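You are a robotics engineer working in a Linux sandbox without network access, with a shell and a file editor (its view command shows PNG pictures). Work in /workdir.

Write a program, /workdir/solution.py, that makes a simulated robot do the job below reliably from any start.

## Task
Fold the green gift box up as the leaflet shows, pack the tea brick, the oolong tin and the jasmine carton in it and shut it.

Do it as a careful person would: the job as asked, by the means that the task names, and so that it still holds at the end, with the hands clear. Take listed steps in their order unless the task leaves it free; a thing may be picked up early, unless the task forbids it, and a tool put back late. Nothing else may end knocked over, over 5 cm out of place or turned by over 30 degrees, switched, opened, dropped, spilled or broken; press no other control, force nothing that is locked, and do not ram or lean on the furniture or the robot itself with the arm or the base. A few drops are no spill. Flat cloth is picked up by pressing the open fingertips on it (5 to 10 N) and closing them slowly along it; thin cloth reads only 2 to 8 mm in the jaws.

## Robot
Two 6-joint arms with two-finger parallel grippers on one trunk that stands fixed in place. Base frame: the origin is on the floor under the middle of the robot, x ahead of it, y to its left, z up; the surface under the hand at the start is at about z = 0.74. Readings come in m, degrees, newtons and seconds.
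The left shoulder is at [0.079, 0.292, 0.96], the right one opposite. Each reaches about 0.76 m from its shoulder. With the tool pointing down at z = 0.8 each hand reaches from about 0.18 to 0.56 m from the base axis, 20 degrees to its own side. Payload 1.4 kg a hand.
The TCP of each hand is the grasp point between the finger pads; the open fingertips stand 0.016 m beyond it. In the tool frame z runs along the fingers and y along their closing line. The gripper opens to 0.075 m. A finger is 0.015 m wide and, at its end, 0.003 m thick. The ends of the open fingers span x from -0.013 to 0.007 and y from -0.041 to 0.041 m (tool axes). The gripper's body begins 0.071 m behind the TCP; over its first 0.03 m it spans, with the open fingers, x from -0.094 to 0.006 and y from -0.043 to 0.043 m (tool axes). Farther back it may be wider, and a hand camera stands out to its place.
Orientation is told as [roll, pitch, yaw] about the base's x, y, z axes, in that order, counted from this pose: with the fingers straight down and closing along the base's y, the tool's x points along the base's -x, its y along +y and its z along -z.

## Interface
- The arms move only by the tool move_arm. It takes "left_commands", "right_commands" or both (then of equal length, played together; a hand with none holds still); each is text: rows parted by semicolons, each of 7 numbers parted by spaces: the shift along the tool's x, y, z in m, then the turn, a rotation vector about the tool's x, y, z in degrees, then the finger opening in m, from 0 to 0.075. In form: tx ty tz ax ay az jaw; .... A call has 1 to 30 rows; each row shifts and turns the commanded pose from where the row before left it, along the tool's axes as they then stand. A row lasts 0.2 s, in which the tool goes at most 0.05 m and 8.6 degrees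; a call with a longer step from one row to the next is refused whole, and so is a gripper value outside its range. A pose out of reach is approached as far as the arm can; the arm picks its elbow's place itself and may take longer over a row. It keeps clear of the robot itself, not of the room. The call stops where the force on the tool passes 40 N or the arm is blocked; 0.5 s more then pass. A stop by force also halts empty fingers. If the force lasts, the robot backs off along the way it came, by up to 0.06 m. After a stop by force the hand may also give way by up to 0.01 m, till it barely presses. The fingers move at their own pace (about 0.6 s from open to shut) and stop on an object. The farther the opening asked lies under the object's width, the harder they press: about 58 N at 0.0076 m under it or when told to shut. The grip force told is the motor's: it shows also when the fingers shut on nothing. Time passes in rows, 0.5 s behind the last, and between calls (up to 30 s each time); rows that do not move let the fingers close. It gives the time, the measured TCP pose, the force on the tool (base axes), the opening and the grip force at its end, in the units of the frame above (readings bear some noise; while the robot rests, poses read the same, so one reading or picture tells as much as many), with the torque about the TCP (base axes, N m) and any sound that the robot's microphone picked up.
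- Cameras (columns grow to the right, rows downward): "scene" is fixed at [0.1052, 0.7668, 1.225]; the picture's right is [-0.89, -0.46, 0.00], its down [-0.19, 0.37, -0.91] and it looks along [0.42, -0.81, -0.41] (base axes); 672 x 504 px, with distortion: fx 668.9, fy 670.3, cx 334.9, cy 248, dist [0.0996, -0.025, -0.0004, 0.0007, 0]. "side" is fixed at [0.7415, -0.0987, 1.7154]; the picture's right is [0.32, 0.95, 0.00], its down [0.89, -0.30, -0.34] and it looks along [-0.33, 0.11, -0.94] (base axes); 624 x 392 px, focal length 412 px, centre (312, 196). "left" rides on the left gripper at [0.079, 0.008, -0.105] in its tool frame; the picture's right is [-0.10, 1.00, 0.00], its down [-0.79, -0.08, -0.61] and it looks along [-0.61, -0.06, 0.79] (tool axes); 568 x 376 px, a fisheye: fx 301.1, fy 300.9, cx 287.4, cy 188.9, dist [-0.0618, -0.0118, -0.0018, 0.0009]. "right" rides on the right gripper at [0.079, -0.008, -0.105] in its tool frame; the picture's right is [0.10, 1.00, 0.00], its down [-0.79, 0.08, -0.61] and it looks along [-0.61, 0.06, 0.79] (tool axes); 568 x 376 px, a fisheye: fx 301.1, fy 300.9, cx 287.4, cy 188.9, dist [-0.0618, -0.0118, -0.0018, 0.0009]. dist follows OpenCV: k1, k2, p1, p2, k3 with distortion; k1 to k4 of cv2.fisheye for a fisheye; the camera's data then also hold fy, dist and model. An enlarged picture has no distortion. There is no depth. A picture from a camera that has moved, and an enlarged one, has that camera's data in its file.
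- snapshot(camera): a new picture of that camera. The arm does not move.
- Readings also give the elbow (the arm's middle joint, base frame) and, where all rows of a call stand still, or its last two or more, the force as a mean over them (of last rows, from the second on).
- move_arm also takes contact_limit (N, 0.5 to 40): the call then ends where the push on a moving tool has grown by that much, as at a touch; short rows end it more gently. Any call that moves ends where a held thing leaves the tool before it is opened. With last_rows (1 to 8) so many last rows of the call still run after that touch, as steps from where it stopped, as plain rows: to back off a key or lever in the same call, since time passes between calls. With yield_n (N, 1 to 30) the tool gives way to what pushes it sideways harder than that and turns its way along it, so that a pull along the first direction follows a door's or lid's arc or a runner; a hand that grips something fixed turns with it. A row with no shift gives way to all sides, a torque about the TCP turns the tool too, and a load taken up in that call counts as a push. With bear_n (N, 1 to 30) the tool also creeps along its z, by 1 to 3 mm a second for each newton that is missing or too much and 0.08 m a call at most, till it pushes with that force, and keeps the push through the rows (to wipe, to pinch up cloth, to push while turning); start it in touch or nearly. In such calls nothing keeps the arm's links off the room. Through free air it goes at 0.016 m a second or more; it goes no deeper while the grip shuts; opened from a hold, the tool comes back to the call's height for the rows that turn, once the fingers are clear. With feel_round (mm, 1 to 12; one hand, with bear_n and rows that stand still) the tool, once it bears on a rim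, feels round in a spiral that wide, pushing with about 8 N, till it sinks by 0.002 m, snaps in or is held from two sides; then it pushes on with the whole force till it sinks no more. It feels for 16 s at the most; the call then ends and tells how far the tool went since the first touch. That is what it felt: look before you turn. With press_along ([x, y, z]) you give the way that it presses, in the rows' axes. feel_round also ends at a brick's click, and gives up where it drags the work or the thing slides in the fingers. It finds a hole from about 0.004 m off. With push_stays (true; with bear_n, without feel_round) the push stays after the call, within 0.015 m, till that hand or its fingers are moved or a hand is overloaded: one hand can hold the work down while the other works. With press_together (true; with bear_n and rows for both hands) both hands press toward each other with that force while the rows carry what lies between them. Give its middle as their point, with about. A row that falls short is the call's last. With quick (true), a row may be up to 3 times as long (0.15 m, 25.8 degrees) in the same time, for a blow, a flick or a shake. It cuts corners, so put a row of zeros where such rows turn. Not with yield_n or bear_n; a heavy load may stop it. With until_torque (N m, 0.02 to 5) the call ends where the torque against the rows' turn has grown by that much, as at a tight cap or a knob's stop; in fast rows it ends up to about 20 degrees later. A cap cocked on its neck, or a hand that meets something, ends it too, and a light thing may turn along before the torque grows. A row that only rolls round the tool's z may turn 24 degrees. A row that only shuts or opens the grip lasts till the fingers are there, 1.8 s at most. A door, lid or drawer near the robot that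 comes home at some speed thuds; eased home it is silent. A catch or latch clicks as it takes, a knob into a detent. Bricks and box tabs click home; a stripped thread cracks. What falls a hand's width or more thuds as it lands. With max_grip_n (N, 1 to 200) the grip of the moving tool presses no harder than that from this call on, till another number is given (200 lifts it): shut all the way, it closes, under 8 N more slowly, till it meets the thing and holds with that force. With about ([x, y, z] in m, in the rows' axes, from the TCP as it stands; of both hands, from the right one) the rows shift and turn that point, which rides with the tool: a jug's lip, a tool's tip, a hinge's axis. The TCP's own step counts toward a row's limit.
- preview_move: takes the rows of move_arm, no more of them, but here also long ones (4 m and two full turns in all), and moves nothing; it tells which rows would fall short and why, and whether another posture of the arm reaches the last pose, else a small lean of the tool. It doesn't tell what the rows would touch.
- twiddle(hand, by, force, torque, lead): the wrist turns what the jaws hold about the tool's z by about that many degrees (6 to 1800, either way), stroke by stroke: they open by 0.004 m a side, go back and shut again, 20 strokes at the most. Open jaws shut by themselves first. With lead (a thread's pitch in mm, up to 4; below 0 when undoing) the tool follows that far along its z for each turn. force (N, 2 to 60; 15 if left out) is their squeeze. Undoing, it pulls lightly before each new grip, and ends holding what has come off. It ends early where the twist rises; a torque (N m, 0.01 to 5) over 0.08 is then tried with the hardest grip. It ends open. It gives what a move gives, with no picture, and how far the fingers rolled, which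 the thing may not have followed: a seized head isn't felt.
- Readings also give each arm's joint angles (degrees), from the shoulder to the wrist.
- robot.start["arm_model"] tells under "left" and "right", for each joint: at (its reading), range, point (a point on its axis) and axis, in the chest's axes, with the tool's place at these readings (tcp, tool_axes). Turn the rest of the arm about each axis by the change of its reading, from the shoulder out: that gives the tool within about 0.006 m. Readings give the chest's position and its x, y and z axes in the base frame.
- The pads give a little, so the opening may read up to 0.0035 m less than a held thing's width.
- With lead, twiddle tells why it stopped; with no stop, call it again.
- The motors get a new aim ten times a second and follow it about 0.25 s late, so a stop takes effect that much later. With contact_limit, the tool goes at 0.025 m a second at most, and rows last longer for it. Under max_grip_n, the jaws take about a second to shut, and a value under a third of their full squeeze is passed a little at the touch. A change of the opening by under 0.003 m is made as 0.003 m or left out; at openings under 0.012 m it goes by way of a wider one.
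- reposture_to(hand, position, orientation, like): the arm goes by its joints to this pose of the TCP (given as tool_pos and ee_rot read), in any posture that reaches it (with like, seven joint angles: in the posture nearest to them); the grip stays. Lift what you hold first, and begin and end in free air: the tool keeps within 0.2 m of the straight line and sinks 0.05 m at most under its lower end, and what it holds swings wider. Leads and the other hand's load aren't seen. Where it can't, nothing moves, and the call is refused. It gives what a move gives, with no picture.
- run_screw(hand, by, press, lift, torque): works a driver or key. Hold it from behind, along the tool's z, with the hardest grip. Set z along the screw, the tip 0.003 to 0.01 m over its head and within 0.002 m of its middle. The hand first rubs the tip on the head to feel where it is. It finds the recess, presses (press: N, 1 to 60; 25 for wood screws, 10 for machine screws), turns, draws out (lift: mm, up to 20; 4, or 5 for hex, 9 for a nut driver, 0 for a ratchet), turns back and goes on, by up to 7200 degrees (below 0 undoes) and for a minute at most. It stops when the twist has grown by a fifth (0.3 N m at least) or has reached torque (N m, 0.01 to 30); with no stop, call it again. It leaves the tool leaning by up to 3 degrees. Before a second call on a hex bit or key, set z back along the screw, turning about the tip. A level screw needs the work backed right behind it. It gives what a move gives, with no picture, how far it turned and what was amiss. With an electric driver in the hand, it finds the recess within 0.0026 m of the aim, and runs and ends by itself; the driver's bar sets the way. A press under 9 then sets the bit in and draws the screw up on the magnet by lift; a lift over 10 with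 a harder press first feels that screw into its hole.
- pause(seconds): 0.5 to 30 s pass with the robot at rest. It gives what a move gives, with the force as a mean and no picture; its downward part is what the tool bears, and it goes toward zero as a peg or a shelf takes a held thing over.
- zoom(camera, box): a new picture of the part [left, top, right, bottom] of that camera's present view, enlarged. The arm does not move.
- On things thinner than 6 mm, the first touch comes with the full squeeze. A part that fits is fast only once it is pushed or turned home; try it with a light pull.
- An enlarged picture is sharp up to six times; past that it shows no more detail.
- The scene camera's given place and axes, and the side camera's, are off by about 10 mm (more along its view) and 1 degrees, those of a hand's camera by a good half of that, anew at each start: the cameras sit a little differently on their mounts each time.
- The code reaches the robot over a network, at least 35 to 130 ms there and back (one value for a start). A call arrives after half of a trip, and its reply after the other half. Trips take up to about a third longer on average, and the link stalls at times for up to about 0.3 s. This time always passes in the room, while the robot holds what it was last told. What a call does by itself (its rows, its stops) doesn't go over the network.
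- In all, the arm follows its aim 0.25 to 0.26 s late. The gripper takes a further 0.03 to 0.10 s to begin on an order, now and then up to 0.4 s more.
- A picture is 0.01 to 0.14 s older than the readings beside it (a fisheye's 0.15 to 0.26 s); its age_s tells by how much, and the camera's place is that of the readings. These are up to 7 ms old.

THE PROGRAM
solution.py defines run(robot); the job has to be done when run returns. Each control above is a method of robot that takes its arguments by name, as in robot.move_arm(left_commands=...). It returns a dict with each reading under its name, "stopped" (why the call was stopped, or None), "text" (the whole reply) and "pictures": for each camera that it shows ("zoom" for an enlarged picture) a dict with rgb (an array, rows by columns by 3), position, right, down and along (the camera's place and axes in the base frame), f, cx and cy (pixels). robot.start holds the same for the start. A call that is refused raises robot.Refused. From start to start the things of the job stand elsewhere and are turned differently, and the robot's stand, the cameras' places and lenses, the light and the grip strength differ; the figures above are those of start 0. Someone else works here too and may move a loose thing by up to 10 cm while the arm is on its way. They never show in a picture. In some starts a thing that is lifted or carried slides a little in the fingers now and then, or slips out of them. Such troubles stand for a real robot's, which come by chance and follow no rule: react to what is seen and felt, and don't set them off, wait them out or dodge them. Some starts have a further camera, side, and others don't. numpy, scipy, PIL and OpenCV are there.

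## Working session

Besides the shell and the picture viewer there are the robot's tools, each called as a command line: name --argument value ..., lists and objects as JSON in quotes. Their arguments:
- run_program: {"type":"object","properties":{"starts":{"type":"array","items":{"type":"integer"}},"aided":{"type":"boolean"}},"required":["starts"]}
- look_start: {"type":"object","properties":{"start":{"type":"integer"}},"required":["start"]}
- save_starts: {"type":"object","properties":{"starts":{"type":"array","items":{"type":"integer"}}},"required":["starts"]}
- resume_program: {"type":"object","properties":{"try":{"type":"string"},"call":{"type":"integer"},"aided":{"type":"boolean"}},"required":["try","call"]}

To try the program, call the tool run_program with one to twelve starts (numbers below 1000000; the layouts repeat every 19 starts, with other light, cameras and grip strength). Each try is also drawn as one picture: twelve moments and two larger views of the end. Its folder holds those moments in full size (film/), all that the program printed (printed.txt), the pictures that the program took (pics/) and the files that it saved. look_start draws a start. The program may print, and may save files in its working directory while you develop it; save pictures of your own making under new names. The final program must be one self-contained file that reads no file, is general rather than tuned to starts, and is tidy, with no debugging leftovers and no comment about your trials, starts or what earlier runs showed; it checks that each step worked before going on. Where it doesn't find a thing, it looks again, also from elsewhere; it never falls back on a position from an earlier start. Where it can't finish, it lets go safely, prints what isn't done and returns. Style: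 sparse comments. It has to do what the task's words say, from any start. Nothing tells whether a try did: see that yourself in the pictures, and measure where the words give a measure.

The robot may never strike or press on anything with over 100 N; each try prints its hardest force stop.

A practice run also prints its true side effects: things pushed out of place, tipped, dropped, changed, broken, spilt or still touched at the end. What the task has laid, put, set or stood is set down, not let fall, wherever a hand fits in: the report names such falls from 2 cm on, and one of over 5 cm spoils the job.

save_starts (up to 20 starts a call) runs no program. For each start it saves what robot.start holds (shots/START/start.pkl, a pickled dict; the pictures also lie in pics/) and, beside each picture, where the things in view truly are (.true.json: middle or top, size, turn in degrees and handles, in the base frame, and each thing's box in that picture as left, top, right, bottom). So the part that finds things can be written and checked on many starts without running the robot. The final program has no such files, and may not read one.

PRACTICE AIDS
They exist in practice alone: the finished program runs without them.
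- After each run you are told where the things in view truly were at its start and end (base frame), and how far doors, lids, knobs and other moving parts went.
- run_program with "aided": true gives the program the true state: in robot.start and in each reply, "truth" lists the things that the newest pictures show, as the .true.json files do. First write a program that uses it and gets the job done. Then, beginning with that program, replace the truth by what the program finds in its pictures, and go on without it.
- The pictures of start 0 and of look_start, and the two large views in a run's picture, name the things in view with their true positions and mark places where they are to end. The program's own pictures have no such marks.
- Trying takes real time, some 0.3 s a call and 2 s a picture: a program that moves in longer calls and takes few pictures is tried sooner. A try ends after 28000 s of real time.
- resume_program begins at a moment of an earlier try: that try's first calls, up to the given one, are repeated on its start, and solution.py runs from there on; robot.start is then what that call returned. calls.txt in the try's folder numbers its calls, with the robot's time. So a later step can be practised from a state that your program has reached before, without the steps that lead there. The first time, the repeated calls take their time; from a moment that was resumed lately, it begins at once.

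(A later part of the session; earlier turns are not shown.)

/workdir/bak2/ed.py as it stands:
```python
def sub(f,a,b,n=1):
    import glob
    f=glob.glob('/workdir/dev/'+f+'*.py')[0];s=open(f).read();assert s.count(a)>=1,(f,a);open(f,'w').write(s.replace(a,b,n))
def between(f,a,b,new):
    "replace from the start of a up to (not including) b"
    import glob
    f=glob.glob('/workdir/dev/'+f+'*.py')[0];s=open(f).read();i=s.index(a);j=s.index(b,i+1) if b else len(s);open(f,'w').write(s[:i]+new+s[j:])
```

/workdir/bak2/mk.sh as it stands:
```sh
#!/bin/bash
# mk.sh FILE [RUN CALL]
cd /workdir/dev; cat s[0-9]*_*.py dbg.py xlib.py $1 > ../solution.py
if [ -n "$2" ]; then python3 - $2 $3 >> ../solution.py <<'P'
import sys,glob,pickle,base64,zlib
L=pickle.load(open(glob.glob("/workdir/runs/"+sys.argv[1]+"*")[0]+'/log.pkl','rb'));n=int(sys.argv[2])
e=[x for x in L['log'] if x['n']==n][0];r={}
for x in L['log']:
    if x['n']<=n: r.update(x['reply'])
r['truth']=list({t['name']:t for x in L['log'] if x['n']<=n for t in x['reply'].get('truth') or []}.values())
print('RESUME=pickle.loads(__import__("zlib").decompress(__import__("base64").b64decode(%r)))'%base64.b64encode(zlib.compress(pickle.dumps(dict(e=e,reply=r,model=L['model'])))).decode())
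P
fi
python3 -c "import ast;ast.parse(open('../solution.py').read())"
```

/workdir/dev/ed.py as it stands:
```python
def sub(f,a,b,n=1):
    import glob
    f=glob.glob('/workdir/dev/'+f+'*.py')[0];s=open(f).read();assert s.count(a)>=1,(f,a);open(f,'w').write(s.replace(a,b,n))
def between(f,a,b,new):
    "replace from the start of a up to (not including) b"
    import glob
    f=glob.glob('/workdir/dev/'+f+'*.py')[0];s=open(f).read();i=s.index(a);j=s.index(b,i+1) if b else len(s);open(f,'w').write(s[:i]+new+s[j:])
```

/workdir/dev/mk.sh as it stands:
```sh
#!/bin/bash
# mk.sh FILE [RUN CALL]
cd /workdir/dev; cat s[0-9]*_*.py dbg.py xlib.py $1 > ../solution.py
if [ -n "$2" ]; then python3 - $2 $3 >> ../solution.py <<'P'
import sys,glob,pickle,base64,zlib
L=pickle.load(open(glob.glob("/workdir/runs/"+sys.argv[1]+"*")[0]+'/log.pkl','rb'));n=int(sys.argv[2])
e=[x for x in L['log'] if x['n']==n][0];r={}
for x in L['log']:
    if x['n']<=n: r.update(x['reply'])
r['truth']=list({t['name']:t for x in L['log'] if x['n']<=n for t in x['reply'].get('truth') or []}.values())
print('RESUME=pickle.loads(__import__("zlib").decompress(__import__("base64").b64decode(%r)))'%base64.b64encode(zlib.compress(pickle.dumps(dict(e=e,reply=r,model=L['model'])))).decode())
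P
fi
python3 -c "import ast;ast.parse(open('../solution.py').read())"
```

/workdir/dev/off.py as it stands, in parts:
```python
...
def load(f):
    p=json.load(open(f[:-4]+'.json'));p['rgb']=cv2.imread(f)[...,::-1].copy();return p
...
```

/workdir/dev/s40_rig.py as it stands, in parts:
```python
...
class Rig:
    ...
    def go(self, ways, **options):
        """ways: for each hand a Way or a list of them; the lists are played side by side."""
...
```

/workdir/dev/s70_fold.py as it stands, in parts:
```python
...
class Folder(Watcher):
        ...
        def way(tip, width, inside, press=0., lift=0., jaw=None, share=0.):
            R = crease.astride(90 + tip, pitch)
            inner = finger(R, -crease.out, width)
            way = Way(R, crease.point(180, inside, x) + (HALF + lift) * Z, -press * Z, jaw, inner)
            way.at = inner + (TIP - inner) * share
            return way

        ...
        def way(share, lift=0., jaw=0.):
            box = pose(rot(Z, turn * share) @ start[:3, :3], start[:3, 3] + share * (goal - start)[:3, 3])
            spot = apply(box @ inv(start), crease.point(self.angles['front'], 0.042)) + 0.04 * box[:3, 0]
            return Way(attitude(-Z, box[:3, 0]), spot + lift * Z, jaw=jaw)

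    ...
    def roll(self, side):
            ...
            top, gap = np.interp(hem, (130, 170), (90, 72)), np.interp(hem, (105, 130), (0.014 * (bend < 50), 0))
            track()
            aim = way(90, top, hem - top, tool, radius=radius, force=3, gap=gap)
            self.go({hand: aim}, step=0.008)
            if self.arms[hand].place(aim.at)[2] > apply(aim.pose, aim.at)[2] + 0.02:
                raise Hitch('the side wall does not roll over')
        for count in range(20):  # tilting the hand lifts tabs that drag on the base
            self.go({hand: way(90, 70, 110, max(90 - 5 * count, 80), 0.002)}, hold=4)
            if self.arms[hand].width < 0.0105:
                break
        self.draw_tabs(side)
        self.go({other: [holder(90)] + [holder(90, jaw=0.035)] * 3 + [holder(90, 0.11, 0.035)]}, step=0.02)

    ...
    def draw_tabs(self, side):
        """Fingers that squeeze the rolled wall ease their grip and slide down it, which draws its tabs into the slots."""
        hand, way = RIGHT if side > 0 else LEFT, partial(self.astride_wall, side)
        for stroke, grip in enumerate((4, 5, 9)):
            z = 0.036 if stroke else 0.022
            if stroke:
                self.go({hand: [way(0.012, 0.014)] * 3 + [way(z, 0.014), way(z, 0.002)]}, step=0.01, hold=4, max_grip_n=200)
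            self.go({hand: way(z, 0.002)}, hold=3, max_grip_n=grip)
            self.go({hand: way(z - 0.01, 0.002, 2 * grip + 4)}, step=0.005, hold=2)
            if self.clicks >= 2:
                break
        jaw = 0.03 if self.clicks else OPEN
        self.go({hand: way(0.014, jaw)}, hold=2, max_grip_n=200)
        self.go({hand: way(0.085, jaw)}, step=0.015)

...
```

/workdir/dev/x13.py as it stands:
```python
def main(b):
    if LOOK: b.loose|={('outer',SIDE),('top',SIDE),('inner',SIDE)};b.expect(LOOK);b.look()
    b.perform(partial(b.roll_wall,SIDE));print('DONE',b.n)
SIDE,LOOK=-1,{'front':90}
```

```bash
cd /workdir/dev; cat s40_rig.py; diff /workdir/bak4/s70_fold.py s70_fold.py; cat x10.py
```

```text
STIFFNESS = np.array([80., 80., 80., 10., 10., 10.])
TIP = np.array([0, 0, 0.016])
CAMERA = np.array([0.079, 0, -0.105])
OPEN = 0.075
FINGER_BALLS = np.array([(0, 2, 10, 8), (-8, 3, -4, 16), (-28, 5, -14, 16), (-50, 8, -28, 18), (-10, 8, -32, 20), (-78, 10, -42, 20)]) / 1000
HAND_BALLS = np.array([(x, y, -68, 26) for x in (-14, -44, -76) for y in (-22, 22)]
                      + [(-44, 0, -110, 36), (-44, 0, -165, 60), (30, 0, -118, 12), (55, 0, -118, 12), (87, 0, -116, 21)]) / 1000


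class Way:
    """A waypoint: the tool's point `at` is at p with the attitude R and pushes with `force`."""

    def __init__(self, R, p, force=(0, 0, 0), jaw=None, at=TIP):
        self.at, self.force, self.jaw = np.asarray(at, float), np.asarray(force, float), jaw
        self.pose = pose(R, p - R @ self.at)


class Arm:
    def __init__(self, name, start):
        self.name, self.side = name, 1 if name == LEFT else -1
        self.chain = Chain(start['arm_model'][name], np.array(start['chest position']))
        self.offset, self.mount = np.zeros(6), np.zeros(6)
        self.read(start)
        self.goal, self.target, self.jaw, self.lost = self.q, self.q, self.width, False

    def read(self, reply):
        get = lambda key: np.array(reply[f'{self.name}_{key}'])
        R = Rotation.from_euler('xyz', get('ee_rot'), degrees=True).as_matrix() @ DOWN
        self.q = self.chain.ik(pose(R, get('tool_pos')), np.radians(get('joint angles')[Chain.MOVING]))[0]
        self.width = float(get('grip_width'))

    @property
    def pose(self):
        return self.chain.fk(self.q + self.offset)

    def place(self, at=TIP):
        return apply(self.pose, at)

    def solve(self, M, seed=None):
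        """Joint readings for the true tool pose M, leaning a little at a joint's end; None if it is out of reach."""
        limits = self.chain.limits + self.offset[:, None] + (0.035, -0.035)
        q = self.chain.ik(M, (self.target if seed is None else seed) + self.offset, limits)[0]
        q, metres, radians = self.chain.ik(M, q, limits, 0.02)
        return q - self.offset if metres < 1e-3 and radians < 0.25 else None

    def lead(self, q, force, at):
        """How far the soft joints must be told beyond q to push with this force."""
        M, J, _ = self.chain.full(q)
        return J.T @ np.r_[force, np.cross(M[:3, :3] @ at, force)] / STIFFNESS

    def commands(self, rows):
        """The text for move_arm that leads from the first of these (joints, jaw) through the rest."""
        poses = [self.chain.fk(q) for q, _ in rows]
        steps = [untwist(inv(a) @ b) for a, b in zip(poses, poses[1:])]
        return ';'.join(' '.join(f'{v:.6f}' for v in (*d[:3], *np.degrees(d[3:]), np.clip(jaw, 0, OPEN)))
                        for d, (_, jaw) in zip(steps, rows[1:]))

    def spheres(self, q):
        """Middles and radii of balls that enclose the hand and the forearm."""
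        M, _, joints = self.chain.full(q + self.offset)
        balls = np.r_[HAND_BALLS, FINGER_BALLS + (0, self.jaw / 2, 0, 0), FINGER_BALLS * (1, -1, 1, 1) - (0, self.jaw / 2, 0, 0)]
        forearm = np.linspace(joints[3], joints[2], 6)
        return np.r_[apply(M, balls[:, :3]), forearm], np.r_[balls[:, 3], np.full(6, 0.045)]

    def levers(self, at):
        M, J, _ = self.chain.full(self.q)
        return J[:3].T + np.cross(J[3:].T, M[:3, :3] @ at)

    def give(self, direction, at):
        """How far the point `at` gives way for each newton along this direction."""
        return ((self.levers(at) @ direction) ** 2 / STIFFNESS).sum()

    def push(self, at=TIP):
        """The force with which the point `at` pushes, from how far the joints trail their command."""
        weight = 1 / np.array([.5, .5, .5, .08, .08, .08])
        return np.linalg.lstsq(self.levers(at) * weight[:, None], STIFFNESS * (self.goal - self.q) * weight, rcond=None)[0]


class Rig:
    """Moves both soft arms by their joints."""

    def __init__(self, robot):
        self.robot = robot
        self.arms = {name: Arm(name, robot.start) for name in (LEFT, RIGHT)}
        self.clicks, self.carrying, self.swaying = 0, False, False

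    def call(self, control, **args):
        try:
            reply = getattr(self.robot, control)(**args)
        except self.robot.Refused as refusal:
            raise Hitch(f'{control} was refused: {refusal}') from refusal
        if 'left_tool_pos' in reply:
            for arm in self.arms.values():
                arm.read(reply)
        self.clicks += reply['text'].count('click')
        self.swaying = control == 'move_arm'
        return reply

    def go(self, ways, **options):
        """ways: for each hand a Way or a list of them; the lists are played side by side."""
        paths = {}
        for hand, way in ways.items():
            arm, paths[hand] = self.arms[hand], []
            q, jaw = arm.target, arm.jaw
            for w in way if isinstance(way, list) else [way]:
                q, jaw = arm.solve(w.pose, q), jaw if w.jaw is None else w.jaw
                if q is None:
                    raise Hitch(f'the {hand} hand cannot reach a pose that it needs')
                paths[hand].append((q + arm.lead(q, w.force, w.at), jaw))
            arm.target = q
        if not self.play(paths, **options):
            raise Hitch('a move was stopped')

    def play(self, paths, step=0.03, turn=7., hold=0, **options):
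        """Plays lists of (joints, jaw); tells whether the arms were told all of it."""
        rows = {hand: [(self.arms[hand].goal, self.arms[hand].jaw)] for hand in paths}
        for i in range(max(map(len, paths.values()))):
            ends, count = {hand: path[min(i, len(path) - 1)] for hand, path in paths.items()}, 1
            for hand, (q, _) in ends.items():
                along = [self.arms[hand].chain.fk(x) for x in np.linspace(rows[hand][-1][0], q, 7)]
                for a, b in zip(along, along[1:]):
                    d = untwist(inv(a) @ b) * 6
                    count = max(count, np.linalg.norm(d[:3]) / step, np.degrees(np.linalg.norm(d[3:])) / turn)
            for hand, (q, jaw) in ends.items():
                rows[hand] += [(x, jaw) for x in np.linspace(rows[hand][-1][0], q, int(np.ceil(count)) + 1)[1:]]
        for hand in rows:
            rows[hand] += rows[hand][-1:] * hold
        for first in range(0, len(rows[hand]) - 1, 30):
            parts = {hand: rows[hand][first:first + 31] for hand in rows}
            reply = self.call('move_arm', **{f'{hand}_commands': self.arms[hand].commands(part) for hand, part in parts.items()}, **options)
            for hand, part in parts.items():
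                self.arms[hand].goal, self.arms[hand].jaw = part[-1]
            if 'left the tool' in (reply['stopped'] or '') and not self.carrying:
                row = first + int(re.search(r'row (\d+)', reply['stopped'])[1])
                rest = {hand: rows[hand][row:] if hand in rows else [(arm.goal, arm.jaw)] for hand, arm in self.arms.items()}
                for arm in self.arms.values():
                    arm.goal = arm.q
                return self.play(rest, step=step, turn=turn, **options)
            short = [hand for hand in self.arms if reply['stopped'] or f'{hand} hand out of reach' in reply['text']]
            for hand in short:
                arm = self.arms[hand]
                arm.goal, arm.target, arm.lost = arm.q, arm.q, True
            if short:
                return False
        return True

    def jaws(self, hand, opening, **options):
        return self.play({hand: [(self.arms[hand].goal, opening)]}, **options)

    def settle(self, *hands):
        """Takes up what friction has left between free hands and their targets."""
        arms = [self.arms[hand] for hand in hands]
        return self.play({a.name: [(a.goal + np.clip(a.target - a.q, -0.015, 0.015), a.jaw)] for a in arms})


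215a216
>         bend = a['top', side] + a['inner', side]
232,234c233,235
<         def lifter(angle, radius=0.045, lift=0.):
<             R = wall().astride(max(angle - 16, 32), 20)
<             return Way(R, wall().point(angle, radius, -0.02, 0.002) + lift * Z, jaw=0.07, at=finger(R, across, 0.07))
---
>         def lifter(angle, radius=0.048, lift=0.):
>             R = wall().astride(max(angle - np.interp(bend, (50, 115), (48, 18)), 32), 20)
>             return Way(R, wall().point(angle, radius, -0.02, 0.002) + lift * Z, jaw=OPEN, at=finger(R, across, OPEN))
236c237
<         def way(outer, top, inner, tool, jaw=None, radius=0.04, force=0., lift=0.):
---
>         def way(outer, top, inner, tool, jaw=None, radius=0.04, force=0., gap=0.):
240,241c241,242
<                 jaw = ((wall().origin - p) @ across + HALF) / np.sin(np.radians(tool))
<             return Way(R, p + lift * Z, force * fold.ray(inner + 80), jaw, finger(R, -across, jaw))
---
>                 jaw = ((wall().origin - p) @ across + HALF + gap) / np.sin(np.radians(tool))
>             return Way(R, p, force * fold.ray(inner + 80), jaw, finger(R, -across, jaw))
258c259
<         if a['top', side] + a['inner', side] < 50:
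---
>         if bend < 50:
280c281
<             top = np.interp(hem, (130, 170), (90, 72))
---
>             top, gap = np.interp(hem, (130, 170), (90, 72)), np.interp(hem, (105, 130), (0.014 * (bend < 50), 0))
282,284c283,288
<             self.go({hand: way(90, top, hem - top, tool, radius=radius, force=3)}, step=0.008)
<         for _ in range(20):
<             self.go({hand: way(90, 70, 110, 90, 0.002, 0.04)}, hold=4)
---
>             aim = way(90, top, hem - top, tool, radius=radius, force=3, gap=gap)
>             self.go({hand: aim}, step=0.008)
>             if self.arms[hand].place(aim.at)[2] > apply(aim.pose, aim.at)[2] + 0.02:
>                 raise Hitch('the side wall does not roll over')
>         for count in range(20):  # tilting the hand lifts tabs that drag on the base
>             self.go({hand: way(90, 70, 110, max(90 - 5 * count, 80), 0.002)}, hold=4)
287,290c291,307
<         for jaw in (0.0095, 0.0101, 0.009, 0.0098, 0.0106):
<             if self.clicks < 2:
<                 self.go({hand: way(90, 90, 90, 90, 0.004, 0.05)}, hold=3)
<                 self.jaws(hand, jaw, hold=4)
---
>         self.draw_tabs(side)
>         self.go({other: [holder(90)] + [holder(90, jaw=0.035)] * 3 + [holder(90, 0.11, 0.035)]}, step=0.02)
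> 
>     def astride_wall(self, side, z, jaw, press=0.):
>         return Way(self.crease(('outer', side)).astride(90, 20), self.at(side * 0.0895, -0.02, z), -press * Z, jaw)
> 
>     def draw_tabs(self, side):
>         """Fingers that squeeze the rolled wall ease their grip and slide down it, which draws its tabs into the slots."""
>         hand, way = RIGHT if side > 0 else LEFT, partial(self.astride_wall, side)
>         for stroke, grip in enumerate((4, 5, 9)):
>             z = 0.036 if stroke else 0.022
>             if stroke:
>                 self.go({hand: [way(0.012, 0.014)] * 3 + [way(z, 0.014), way(z, 0.002)]}, step=0.01, hold=4, max_grip_n=200)
>             self.go({hand: way(z, 0.002)}, hold=3, max_grip_n=grip)
>             self.go({hand: way(z - 0.01, 0.002, 2 * grip + 4)}, step=0.005, hold=2)
>             if self.clicks >= 2:
>                 break
292,294c309,317
<         self.go({hand: way(90, 90, 90, 90, jaw, 0.05)}, hold=2)
<         self.go({hand: way(90, 90, 90, 90, jaw, 0.05, lift=0.07), other: holder(90)}, step=0.015)
<         self.go({other: [holder(90, jaw=0.035)] * 3 + [holder(90, 0.11, 0.035)]}, step=0.02)
---
>         self.go({hand: way(0.014, jaw)}, hold=2, max_grip_n=200)
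>         self.go({hand: way(0.085, jaw)}, step=0.015)
> 
>     def regrip_wall(self, side):
>         hand = RIGHT if side > 0 else LEFT
>         self.travel({hand: self.astride_wall(side, 0.1, 0.04)})
>         self.go({hand: self.astride_wall(side, 0.022, 0.04)}, step=0.015)
>         self.go({hand: self.astride_wall(side, 0.022, 0.002)}, hold=5)
>         self.draw_tabs(side)
def main(b):
    for i,(what,step) in enumerate(b.steps()):
        if FROM<=i<=TO: b.perform(step)
    print('DONE',b.n,'cpu %.0f'%time.process_time())
    if TO>7: items(b)
FROM,TO=0,7  # 0 survey 1 clear 2 place 3 walls 4-5 ears 6-7 rolls 8-10 pack 11-12 wings 13 lid
```

```bash
cd /workdir/dev; ls ../runs | tail -40; cat tr.sh; cat dbg.py | head -80
```

```text
081_start58
081_start60
081_start61
081_start62
081_start65
081_start66
081_start67
081_start68
081_start69
081_start70
081_start71
081_start75
082_start72
082_start73
082_start74
082_start76
082_start77
082_start78
082_start79
082_start80
082_start81
082_start82
082_start83
082_start84
083_start62
083_start65
083_start69
083_start70
083_start74
083_start80
083_start81
084_start74
085_start81
086_start81
087_start70
088_start81
089_start81
090_start81
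091_start74
092_start81
#!/bin/bash
# tr.sh RUNNAME [from to]; angles are shown only when they change
d=$(ls -d /workdir/runs/$1* | sort | tail -1); python3 - $d/trace.txt ${2:-0} ${3:-99999} <<'Q'
import sys,re
last={};box=''
for l in open(sys.argv[1]):
    if '|' not in l: continue
    a,b=l.rstrip().split('|');n=int(a.split()[0][1:]);ch=[]
    for k,v in re.findall(r'(\w+)=(-?\d+)',b):
        if abs(last.get(k,0)-int(v))>1: ch.append(k+'='+v);last[k]=int(v)
    m=re.search(r'BOX.*? t\d+',b);bx=m.group(0) if m and m.group(0)!=box else '';box=m.group(0) if m else box
    if int(sys.argv[2])<=n<=int(sys.argv[3]) and (' park' not in a or ch or bx): print(re.sub(r'fold_|_wall','',a).replace('-0 ','0 ')+'|',bx,*ch)
Q
import pickle, time
np.set_printoptions(suppress=True, precision=4, linewidth=200)
CEN={'back wall':(0,.083),'front wall':(0,-.083),'left outer wall':(-.1225,0),'right outer wall':(.1225,0),'left wall top':(-.1548,0),'right wall top':(.1548,0),'left inner wall':(-.1866,0),'right inner wall':(.1866,0),'lid':(0,.1645),'left front ear':(-.1137,-.0817),'right front ear':(.1137,-.0817),'left back ear':(-.1137,.0817),'right back ear':(.1137,.0817)}
TN={'front wall':'front','back wall':'back','lid':'lid','tuck flap':'tuck'}
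for w,s in (('left',-1),('right',1)):
    for a,b in (('front ear','front ear'),('back ear','back ear'),('outer wall','outer'),('wall top','top'),('inner wall','inner'),('lid wing','wing')): TN[w+' '+a]=(b,s)
def short(n): return n if isinstance(n,str) else 'LR'[n[1]>0]+{'front ear':'fe','back ear':'be'}.get(n[0],n[0][:3])
def fm(v,k='%.1f'): return ' '.join(k%x for x in np.ravel(v))
TOP=[c for c in (globals().get(n) for n in ('Job','Folder','Packer','Closer','Task')) if c][-1]
KEEP=['tr','fix0','angles','items','middle','hoped','loose','sights','clicks']
FITS=[];_solve=BoxFit.solve
def _s(f,*a): FITS.append(f);return _solve(f,*a)
BoxFit.solve=_s
class Dbg(TOP):
    def __init__(s,robot):
        s.n=0;s.trace=[];s.log=[];s.tr={};s.live={};s.sides=['side'];super().__init__(robot);s.absorb(robot.start)
    def absorb(s,r):
        if r.get('truth'):
            s.live={t['name'].replace('green gift box ',''):t for t in r['truth']};s.tr.update(s.live)
    def call(s,control,**a):
        r=super().call(control,**a);s.n+=1;s.absorb(r)
        s.log.append(dict(n=s.n,control=control,args=a,reply={k:v for k,v in r.items() if k!='pictures'},box=s.box.copy(),extra={k:__import__('copy').deepcopy(getattr(s,k)) for k in KEEP if hasattr(s,k)},arms={h:dict(q=x.q,goal=x.goal,target=x.target,offset=x.offset,mount=x.mount,jaw=x.jaw,width=x.width) for h,x in s.arms.items()}))
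        x=[l for l in r['text'].split('\n') if l.strip() and not l.startswith(('left_','right_','chest','clock')) and 'joints allow' not in l and 'stops so far' not in l]
        x=[l for l in x if not l.startswith('heard')]+re.findall(r'heard: ([a-z, ]*?)(?=clock|$)',r['text'],re.M)
        x=[l for l in x if 'force on the tool passed' not in l and 'left the tool' not in l or s.carrying]
        if x and 'leant' in x[0]:
            s.leant=getattr(s,'leant',-9);x=x if s.n>s.leant+3 else x[1:];s.leant=s.n
        if x and control=='move_arm': print('#%d'%s.n,*[l[:130] for l in x],end='; ')
        return r
    def play(s,paths,**k):
        ok=super().play(paths,**k);f=__import__('sys')._getframe(1)
        while f.f_code.co_name in ('go','jaws','settle','<lambda>','sweep','travel'): f=f.f_back
        s.trace.append('#%d %s:%d '%(s.n,f.f_code.co_name,f.f_lineno)+' '.join('%s %s f %s g%.0f'%(h[0],fm(1e3*apply(inv(s.box),s.arms[h].place()),'%.0f'),fm(s.arms[h].push()@s.box[:3,:3],'%.0f'),1e3*s.arms[h].width) for h in paths)+('' if ok else ' STOP')+' | '+s.state())
        return ok
    def look(s):
        t=time.process_time();n=s.n;s.fits=[];super().look();s.log[-1]['looked']=dict(box=s.box,angles=dict(s.angles));ag=max(f.agreement for f in FITS[-3:]);FITS.clear();o=['#%d'%s.n]
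        if np.abs(s.box-getattr(s,'Told',0)).max()>.015: o+=[fm(s.box[:2,3]*1e3,'%.0f'),'%.0f'%yaw_of(s.box)];s.Told=s.box
        o+=[s.changes()]+['ag%.2f'%ag]*int(ag<.8)+['AGAIN']*(sum(e['control']=='zoom' for e in s.log if e['n']>n)>2)
        if s.tr:
            T=s.true_box();A=s.true_angles()
            if not hasattr(s,'fix0'): s.fix0=s.box[:3,3]-T[:3,3];o+=['fix',fm(s.fix0*1e3,'%.0f')]
            e=np.r_[(s.box[:2,3]-T[:2,3]-s.fix0[:2])*1e3,wrap(yaw_of(s.box)-yaw_of(T))]
            if np.abs(e).max()>3: o+=['ERR',fm(e)]
            o+=['%s!%.0f/%.0f'%(short(k),s.angles[k],v) for k,v in A.items() if abs(s.angles[k]-v)>(12 if k[0] in('top','inner') else 8 if k[0] in('front ear','back ear') else 4)]
        print(*[x for x in o if x],end='; ')
    def note_item(s,name,view,near,reach):
        ok=super().note_item(name,view,near,reach)
        if not ok and reach>.1: print('#%d UNSEEN %s %.2f'%(s.n,name[:3],match_item(view,name,near,reach,0)[0]),end='; ')
        return ok
    def find_items(s,names):
        n=s.n;super().find_items(names);print('#%d found(%d)'%(s.n,s.n-n),*[x[:3]+(' '+fm(1e3*(s.items[x][:2,3]-s.tr[x]['centre'][:2]),'%.0f') if x in s.tr else '') for x in names],end='; ')
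    def carry(s,name,turn,pitch,deliver): print('#%d take %s %d/%d'%(s.n,name[:3],turn,pitch),end='; ');return super().carry(name,turn,pitch,deliver)
    def pack_item(s,name):
        super().pack_item(name);M=inv(s.box)@s.items[name];print('in',fm(M[:2,3]*1e3,'%.0f'),end='; ')
    def changes(s):
        if not hasattr(s,'told'): s.told={}
        o=[(n,v) for n,v in s.angles.items() if abs(v-s.told.get(n,0))>2.5];s.told.update(o);return ' '.join('%s=%.0f'%(short(n),v) for n,v in o)
    def withdraw(s):
        e=__import__('sys').exc_info()[1];print('HITCH #%d'%s.n,e,e and [(f.name,f.lineno) for f in __import__('traceback').extract_tb(e.__traceback__)][2:-1]);super().withdraw()
    def place_blank(s):
        super().place_blank();print('sights',*['%.0f/%.1f'%(np.linalg.norm(M[:3,3])*1e3,np.degrees(np.linalg.norm(rotvec(M[:3,:3])))) for M in s.sights.values()])
    def true_box(s):
        b=s.tr['green gift box'];return flat_pose(*b['centre'][:2],b['yaw'])
    def true_angles(s): return {TN[n]:t['now'] for n,t in s.tr.items() if n in TN}
    def state(s):
        o='';b=s.live.get('green gift box')
        if b:
            d=apply(inv(s.box),b['centre']+getattr(s,'fix0',np.zeros(3)))-[0,0,HALF];y=wrap(b['yaw']-yaw_of(s.box))
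            if np.abs(d).max()>0.0015 or abs(y)>1 or b['tilt']>0: o='BOX %s y%.0f t%.0f '%(fm(d*1e3,'%.0f'),y,b['tilt'])
        return o+' '.join('%s=%.0f'%(short(TN[n]),t['now']) for n,t in sorted(s.live.items()) if n in TN and abs(t['now'])>1.5)
    def show(s,h,tag='',at=TIP):
        print(tag,'#%d'%s.n,h[0],fm(1e3*apply(inv(s.box),s.arms[h].place(at)),'%.0f'),'| f',fm(s.arms[h].push(at)@s.box[:3,:3],'%.0f'),'g%.0f'%(1e3*s.arms[h].width),s.state())
    def peek(s,c,p=(0,0,0.03),w=0.35):
        if not hasattr(s,'cams'): s.cams={}
        cam=s.cams.get(c) or s.call('snapshot',camera=c)['pictures'][c];s.cams[c]=cam
        d=apply(s.box,p)-cam['position'];u=cam['cx']+cam['f']*(d@cam['right'])/(d@cam['along']);v=cam['cy']+cam['f']*(d@cam['down'])/(d@cam['along'])
        H,W=cam['rgb'].shape[:2];w=w*cam['f']/(d@cam['along']);h=w*H/W
        u=np.clip(u,w/2,W-w/2);v=np.clip(v,h/2,H-h/2)
        return s.call('zoom',camera=c,box=[float(x) for x in (u-w/2,v-h/2,u+w/2,v+h/2)])
    def save(s): open('trace.txt','w').write('\n'.join(s.trace)+'\n');pickle.dump(dict(log=s.log,model=s.robot.start.get('arm_model')),open('log.pkl','wb'))
```

```bash
cd /workdir/dev; for r in 090 092 091 084; do echo == $r; ./tr.sh $r | grep -E "roll:2[89]|draw_tabs|regrip|main|x1" | cut -c1-170 | tail -32; cat ../runs/${r}*/printed.txt | head -5; done
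```

```text
== 090
#468 draw_tabs:1438 l -90 -18 27 f 1 1 -4 g9 | 
#469 draw_tabs:1439 l -90 -19 26 f 2 3 -23 g9 | BOX -3 2 -0 y-1 t0
#470 draw_tabs:1437 l -90 -21 37 f 0 1 -1 g9 | BOX -3 2 1 y-1 t0 Linn=100 Ltop=80
#471 draw_tabs:1438 l -90 -21 37 f 0 1 -1 g9 | 
#472 draw_tabs:1439 l -91 -24 23 f 0 0 -13 g10 | BOX -3 2 -0 y-1 t0 Linn=98 Ltop=83
#473 draw_tabs:1443 l -89 -20 18 f 1 1 -4 g30 | BOX -3 2 1 y-1 t0 Linn=96
#474 draw_tabs:1444 l -88 -19 87 f 0 1 -1 g30 | 
#432 371 -1 -90 front=90 back=88 tuck=14 Lfe=92 Rfe=90 Lbe=90 Rbe=90 Rout=90 Rtop=84 Rinn=96; #470 click, click; #482 Lout=90 Ltop=84 Linn=96; DONE 482
== 092
#476 draw_tabs:1438 l -90 -19 28 f 0 1 -4 g9 | BOX -4 1 1 y-1 t0 Linn=101 Ltop=79
#477 draw_tabs:1439 l -90 -20 26 f 2 3 -23 g9 | BOX -4 1 -0 y-1 t0
#478 draw_tabs:1437 l -90 -22 36 f 0 1 0 g9 | BOX -4 1 1 y-1 t0 Linn=99 Ltop=81
#479 draw_tabs:1438 l -90 -22 36 f 0 1 0 g9 | 
#480 draw_tabs:1439 l -91 -23 34 f 1 2 -21 g9 | 
#481 draw_tabs:1443 l -85 -16 23 f 1 2 -6 g30 | 
#482 draw_tabs:1444 l -87 -20 87 f 0 1 -1 g30 | 
#432 371 -2 -90 front=90 back=88 tuck=14 Lfe=93 Rfe=90 Lbe=90 Rbe=90 Rout=90 Rtop=84 Rinn=96; #478 click, click; #490 Lfe=90 Lout=91 Ltop=84 Linn=96; DONE 490
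== 091
#416 draw_tabs:1438 r 91 -20 20 f 0 0 1 g9 | BOX 2 -1 1 y-1 t0
#417 draw_tabs:1439 r 91 -23 12 f 0 0 -12 g10 | BOX 2 -1 -0 y-1 t0 Rinn=99 Rtop=81
#418 draw_tabs:1443 r 94 -25 11 f 0 0 1 g30 | 
#419 draw_tabs:1444 r 91 -23 82 f 0 0 1 g30 | BOX 2 -1 1 y-1 t0
#417 click, click; #427 363 4 -89 front=90 back=88 tuck=11 Lfe=91 Rfe=90 Lbe=89 Rbe=90 Rout=91 Rtop=84 Rinn=96; DONE 427
== 084
#435 main:2028 r 88 -11 100 f 0 0 0 g30 |  back=86 Rinn=109 Rout=89 Rtop=69
#436 main:2028 r 88 -12 40 f 0 0 0 g30 | 
#437 main:2028 r 90 -11 38 f 1 0 2 g30 | 
#438 main:2030 r 89 -11 38 f 0 0 1 g10 | 
#439 main:2032 r 90 -12 36 f 0 -1 -6 g10 | 
#440 main:2032 r 90 -17 27 f 1 -2 -6 g10 |  Rinn=98 Rtop=81
#441 main:2034 r 89 -12 27 f 0 0 2 g29 | 
#442 main:2034 r 91 -14 34 f 1 -1 4 g29 | 
#443 main:2036 r 89 -11 94 f 1 -1 3 g29 | 
in #437 r 90 -11 38 | f 1 -0 2 g30 back=86.0 Rinn=109.2 Rout=89.9 Rtop=69.4
shut 4 #438 r 89 -11 38 | f 0 -0 1 g10 back=86.0 Rinn=109.6 Rout=90.1 Rtop=69.1
p8 #439 r 90 -12 36 | f 0 -1 -6 g10 back=86.0 Rinn=109.4 Rout=90.0 Rtop=69.2
#440 click, click; p14 #440 r 90 -17 27 | f 1 -2 -6 g10 back=87.6 Rinn=98.5 Rout=89.7 Rtop=81.9
open #442 r 91 -14 34 | f 1 -1 4 g29 back=87.8 Rinn=97.5 Rout=89.6 Rtop=81.9
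```

```bash
cd /workdir/dev; python3 - <<'E'
from ed import *
sub('s70',"self.arms[hand].width < 0.0105","self.arms[hand].width < (0.0125 if count else 0.0105)")
between('s70',"        for stroke, grip in enumerate((4, 5, 9)):","        jaw = 0.03 if self.clicks","""        for grip, z in ((4, 0.022), (4, 0.036), (9, 0.036)):
            self.go({hand: way(z, None)}, step=0.01)
            self.go({hand: way(z, 0.002)}, hold=6, max_grip_n=grip)
            self.go({hand: way(z - 0.01, 0.002, 2 * grip + 4)}, step=0.005, hold=2)
            self.go({hand: way(z - 0.01, 0.014)}, hold=3)
            if self.clicks >= 2:
                break
""")
sub('s70','"""Fingers that squeeze the rolled wall ease their grip and slide down it, which draws its tabs into the slots."""','"""The fingers slide down the rolled wall with a light grip, which draws its tabs into the slots."""')
E
./tr.sh 092 | grep -E "roll:" | cut -c1-150 | tail -32 | head -18; ./tr.sh 090 | grep -E "roll:" | cut -c1-150 | tail -12
```

```text
#445 roll:1404 l -87 -15 83 f 2 1 -5 g52 | BOX -1 0 -0 y-2 t0 Lbe=90 Ltop=34
#446 roll:1406 l -78 -16 70 f 2 1 -7 g52 |  Ltop=54
#447 roll:1418 l -81 -16 56 f 1 1 -7 g52 | BOX -1 0 1 y-2 t0 Lout=84 Ltop=84
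#448 roll:1418 l -81 -17 49 f 1 1 -7 g52 |  Linn=14 Ltop=93
#449 roll:1418 l -81 -17 44 f 1 1 -9 g49 |  Linn=33 Ltop=86
#450 roll:1418 l -78 -18 33 f 0 1 -6 g43 |  Lout=88 Ltop=98
#451 roll:1418 l -80 -18 31 f 0 1 -8 g39 |  Linn=40
#452 roll:1418 l -81 -18 29 f -1 1 -7 g32 | BOX -2 0 -0 y-2 t0 Linn=47
#453 roll:1418 l -84 -18 27 f -2 1 -6 g24 |  Linn=58
#454 roll:1418 l -85 -18 27 f -3 1 -5 g20 | BOX -2 0 1 y-2 t0 Linn=64
#455 roll:1418 l -87 -19 27 f -4 2 -4 g19 |  Linn=66 Ltop=95
#456 roll:1422 l -84 -19 27 f -1 2 -3 g19 |  Linn=69 Ltop=93
#457 roll:1422 l -87 -18 28 f 1 1 -5 g12 | BOX -2 0 -0 y-2 t0 Linn=100 Ltop=73
#458 roll:1422 l -88 -18 29 f 4 1 -7 g11 | BOX -2 1 1 y-1 t1 Linn=110 Lout=90 Ltop=68
#459 roll:1422 l -88 -18 29 f 4 1 -7 g11 | 
#460 roll:1422 l -88 -18 29 f 4 1 -7 g11 | 
#461 roll:1422 l -89 -18 29 f 4 1 -7 g11 | 
#462 roll:1422 l -89 -18 29 f 4 1 -7 g11 | BOX -3 1 1 y-1 t1
#457 roll:1422 l -84 -19 28 f -1 1 -3 g19 |  Linn=70 Ltop=92
#458 roll:1422 l -84 -18 28 f -1 1 -3 g19 |  Linn=72 Ltop=90
#459 roll:1422 l -84 -18 28 f -1 1 -3 g18 |  Linn=74 Lout=90
#460 roll:1422 l -84 -18 28 f -1 1 -4 g18 |  Linn=76 Ltop=87
#461 roll:1422 l -84 -18 28 f -1 1 -4 g18 |  Linn=78
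#462 roll:1422 l -84 -18 28 f -1 1 -4 g18 | BOX -1 0 1 y-2 t0 Linn=80 Ltop=84
#463 roll:1422 l -84 -18 28 f -1 1 -4 g17 |  Linn=82
#464 roll:1422 l -84 -18 28 f -1 1 -4 g17 |  Linn=85 Ltop=81
#465 roll:1422 l -84 -18 28 f -1 1 -4 g16 |  Linn=87
#466 roll:1422 l -84 -18 28 f -1 1 -4 g16 |  Ltop=78
#467 roll:1422 l -89 -18 28 f 1 1 -4 g9 | BOX -3 2 1 y-1 t0 Linn=109 Ltop=71
#475 roll:1426 r 44 -52 111 f 0 0 0 g35 | BOX -4 2 -0 y-1 t0
```

```bash
cd /workdir/dev; python3 - <<'E'
from ed import *
sub('s70',"self.arms[hand].width < (0.0125 if count else 0.0105)","self.arms[hand].width < 0.012")
E
python3 - <<'E'
import pickle,glob
L=pickle.load(open(glob.glob('/workdir/runs/092*')[0]+'/log.pkl','rb'))
print([(x['n'],x['reply'].get('left_grip_width')) for x in L['log'] if 455<x['n']<466])
E
./mk.sh x13.py 083_start81 428; head -3 ../runs/092*/calls.txt; cat ../runs/092*/printed.txt
```

```text
[(456, 0.0191), (457, 0.0125), (458, 0.0113), (459, 0.0113), (460, 0.0113), (461, 0.0113), (462, 0.0113), (463, 0.0113), (464, 0.0113), (465, 0.0113)]
1 1.9 s move_arm
2 3.9 s move_arm
3 5.3 s pause
#432 371 -2 -90 front=90 back=88 tuck=14 Lfe=93 Rfe=90 Lbe=90 Rbe=90 Rout=90 Rtop=84 Rinn=96; #478 click, click; #490 Lfe=90 Lout=91 Ltop=84 Linn=96; DONE 490
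```

resume_program --try "083_start81" --call 428 --aided true

```text
start 81: the program ran to its end; ended at 830 s after 44 calls; force stops 0; side effects: none; picture: runs/093_start81/film.png
truly, at the start (base frame, m): green gift box middle [0.446, 0.052, 0.741], turned -73.0 degrees; tea brick middle [0.381, 0.357, 0.75], turned 10.0 degrees; green gift box inside top [0.45, 0.053, 0.743], turned -73.0 degrees; oolong tin middle [0.604, 0.382, 0.751], turned 175.0 degrees; jasmine carton middle [0.427, -0.235, 0.751], turned 30.0 degrees; green gift box left inner wall middle [0.392, 0.231, 0.741], turned to 0.0 degrees (shut 90.0, open 0.0); green gift box left wall top middle [0.401, 0.2, 0.741], turned to 0.0 degrees (shut 90.0, open 0.0); green gift box left front ear middle [0.335, 0.137, 0.741], turned to -0.0 degrees (shut 90.0, open 0.0); green gift box left outer wall middle [0.41, 0.169, 0.741], turned to -0.0 degrees (shut 90.0, open 0.0); green gift box left back ear middle [0.491, 0.185, 0.741], turned to 0.0 degrees (shut 90.0, open 0.0); green gift box front wall middle [0.367, 0.028, 0.741], turned to 0.0 degrees (shut 90.0, open 0.0); green gift box left lid wing middle [0.574, 0.199, 0.741], turned to 0.0 degrees (shut 90.0, open 0.0); green gift box back wall middle [0.526, 0.076, 0.741], turned to -0.0 degrees (shut 90.0, open 0.0); green gift box right inner wall middle [0.501, -0.126, 0.741], turned to 0.0 degrees (shut 90.0, open 0.0); green gift box lid middle [0.604, 0.1, 0.741], turned to -0.0 degrees (shut 90.0, open 0.0); green gift box right front ear middle [0.401, -0.08, 0.741], turned to -0.0 degrees (shut 90.0, open 0.0)
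truly, at the end (base frame, m): green gift box middle [0.357, -0.01, 0.741], turned -92.0 degrees; tea brick middle [0.392, 0.392, 0.75], turned 88.0 degrees; green gift box inside top [0.361, -0.01, 0.743], turned -92.0 degrees; oolong tin middle [0.498, 0.387, 0.751], turned 87.0 degrees; jasmine carton middle [0.415, -0.461, 0.751], turned 87.0 degrees; green gift box left lid wing middle [0.416, 0.092, 0.853], turned to 0.1 degrees (shut 90.0, open 0.0); green gift box right lid wing middle [0.41, -0.115, 0.853], turned to 1.3 degrees (shut 90.0, open 0.0); green gift box tuck flap middle [0.411, -0.012, 0.929], turned to 14.1 degrees (shut 90.0, open 0.0); green gift box left wall top middle [0.359, 0.08, 0.8], turned to 82.7 degrees (shut 90.0, open 0.0); green gift box right wall top middle [0.354, -0.1, 0.8], turned to 82.1 degrees (shut 90.0, open 0.0); green gift box left front ear middle [0.328, 0.081, 0.769], turned to 89.5 degrees (shut 90.0, open 0.0); green gift box left outer wall middle [0.359, 0.083, 0.771], turned to 89.6 degrees (shut 90.0, open 0.0); green gift box left inner wall middle [0.359, 0.076, 0.772], turned to 96.6 degrees (shut 90.0, open 0.0); green gift box right front ear middle [0.324, -0.099, 0.769], turned to 89.5 degrees (shut 90.0, open 0.0); green gift box right outer wall middle [0.354, -0.104, 0.771], turned to 89.6 degrees (shut 90.0, open 0.0); green gift box right inner wall middle [0.354, -0.096, 0.772], turned to 97.1 degrees (shut 90.0, open 0.0)
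truly, parts that move: green gift box left inner wall turns from 90 (shut) to 0 (open) degrees: 0 at the start, -0.3 to 109.1 on the way, 96.6 at the end; green gift box left wall top turns from 90 (shut) to 0 (open) degrees: 0 at the start, -0.4 to 98.5 on the way, 82.7 at the end; green gift box left front ear turns from 90 (shut) to 0 (open) degrees: -0 at the start, -27.8 to 151.6 on the way, 89.5 at the end; green gift box left outer wall turns from 90 (shut) to 0 (open) degrees: -0 at the start, -0 to 90.4 on the way, 89.6 at the end; green gift box left back ear turns from 90 (shut) to 0 (open) degrees: 0 at the start, -59.1 to 147.8 on the way, 89.5 at the end; green gift box front wall turns from 90 (shut) to 0 (open) degrees: 0 at the start, 0 to 148.5 on the way, 89.4 at the end; green gift box left lid wing turns from 90 (shut) to 0 (open) degrees: 0 at the start, 0 to 0.1 on the way, 0.1 at the end; green gift box back wall turns from 90 (shut) to 0 (open) degrees: -0 at the start, -0 to 155.1 on the way, 89.3 at the end
#432 369 -1 -90 front=90 back=88 tuck=15 Lfe=92 Rfe=90 Lbe=90 Rbe=90 Rout=91 Rtop=84 Rinn=96; #461 click, click; #472 Lout=90 Ltop=84 Linn=96; DONE 472
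```

```bash
cd /workdir/dev; cat s[0-9]*_*.py > ../solution.py; python3 -m pyflakes ../solution.py 2>&1 | head; mkdir -p ../bak5; cp s[0-9]*_*.py ../bak5/; cp ../solution.py ../bak5/solution_clean_094.py; wc ../solution.py
```

```text
python3.13: No module named pyflakes
 1945 12064 99811 ../solution.py
```

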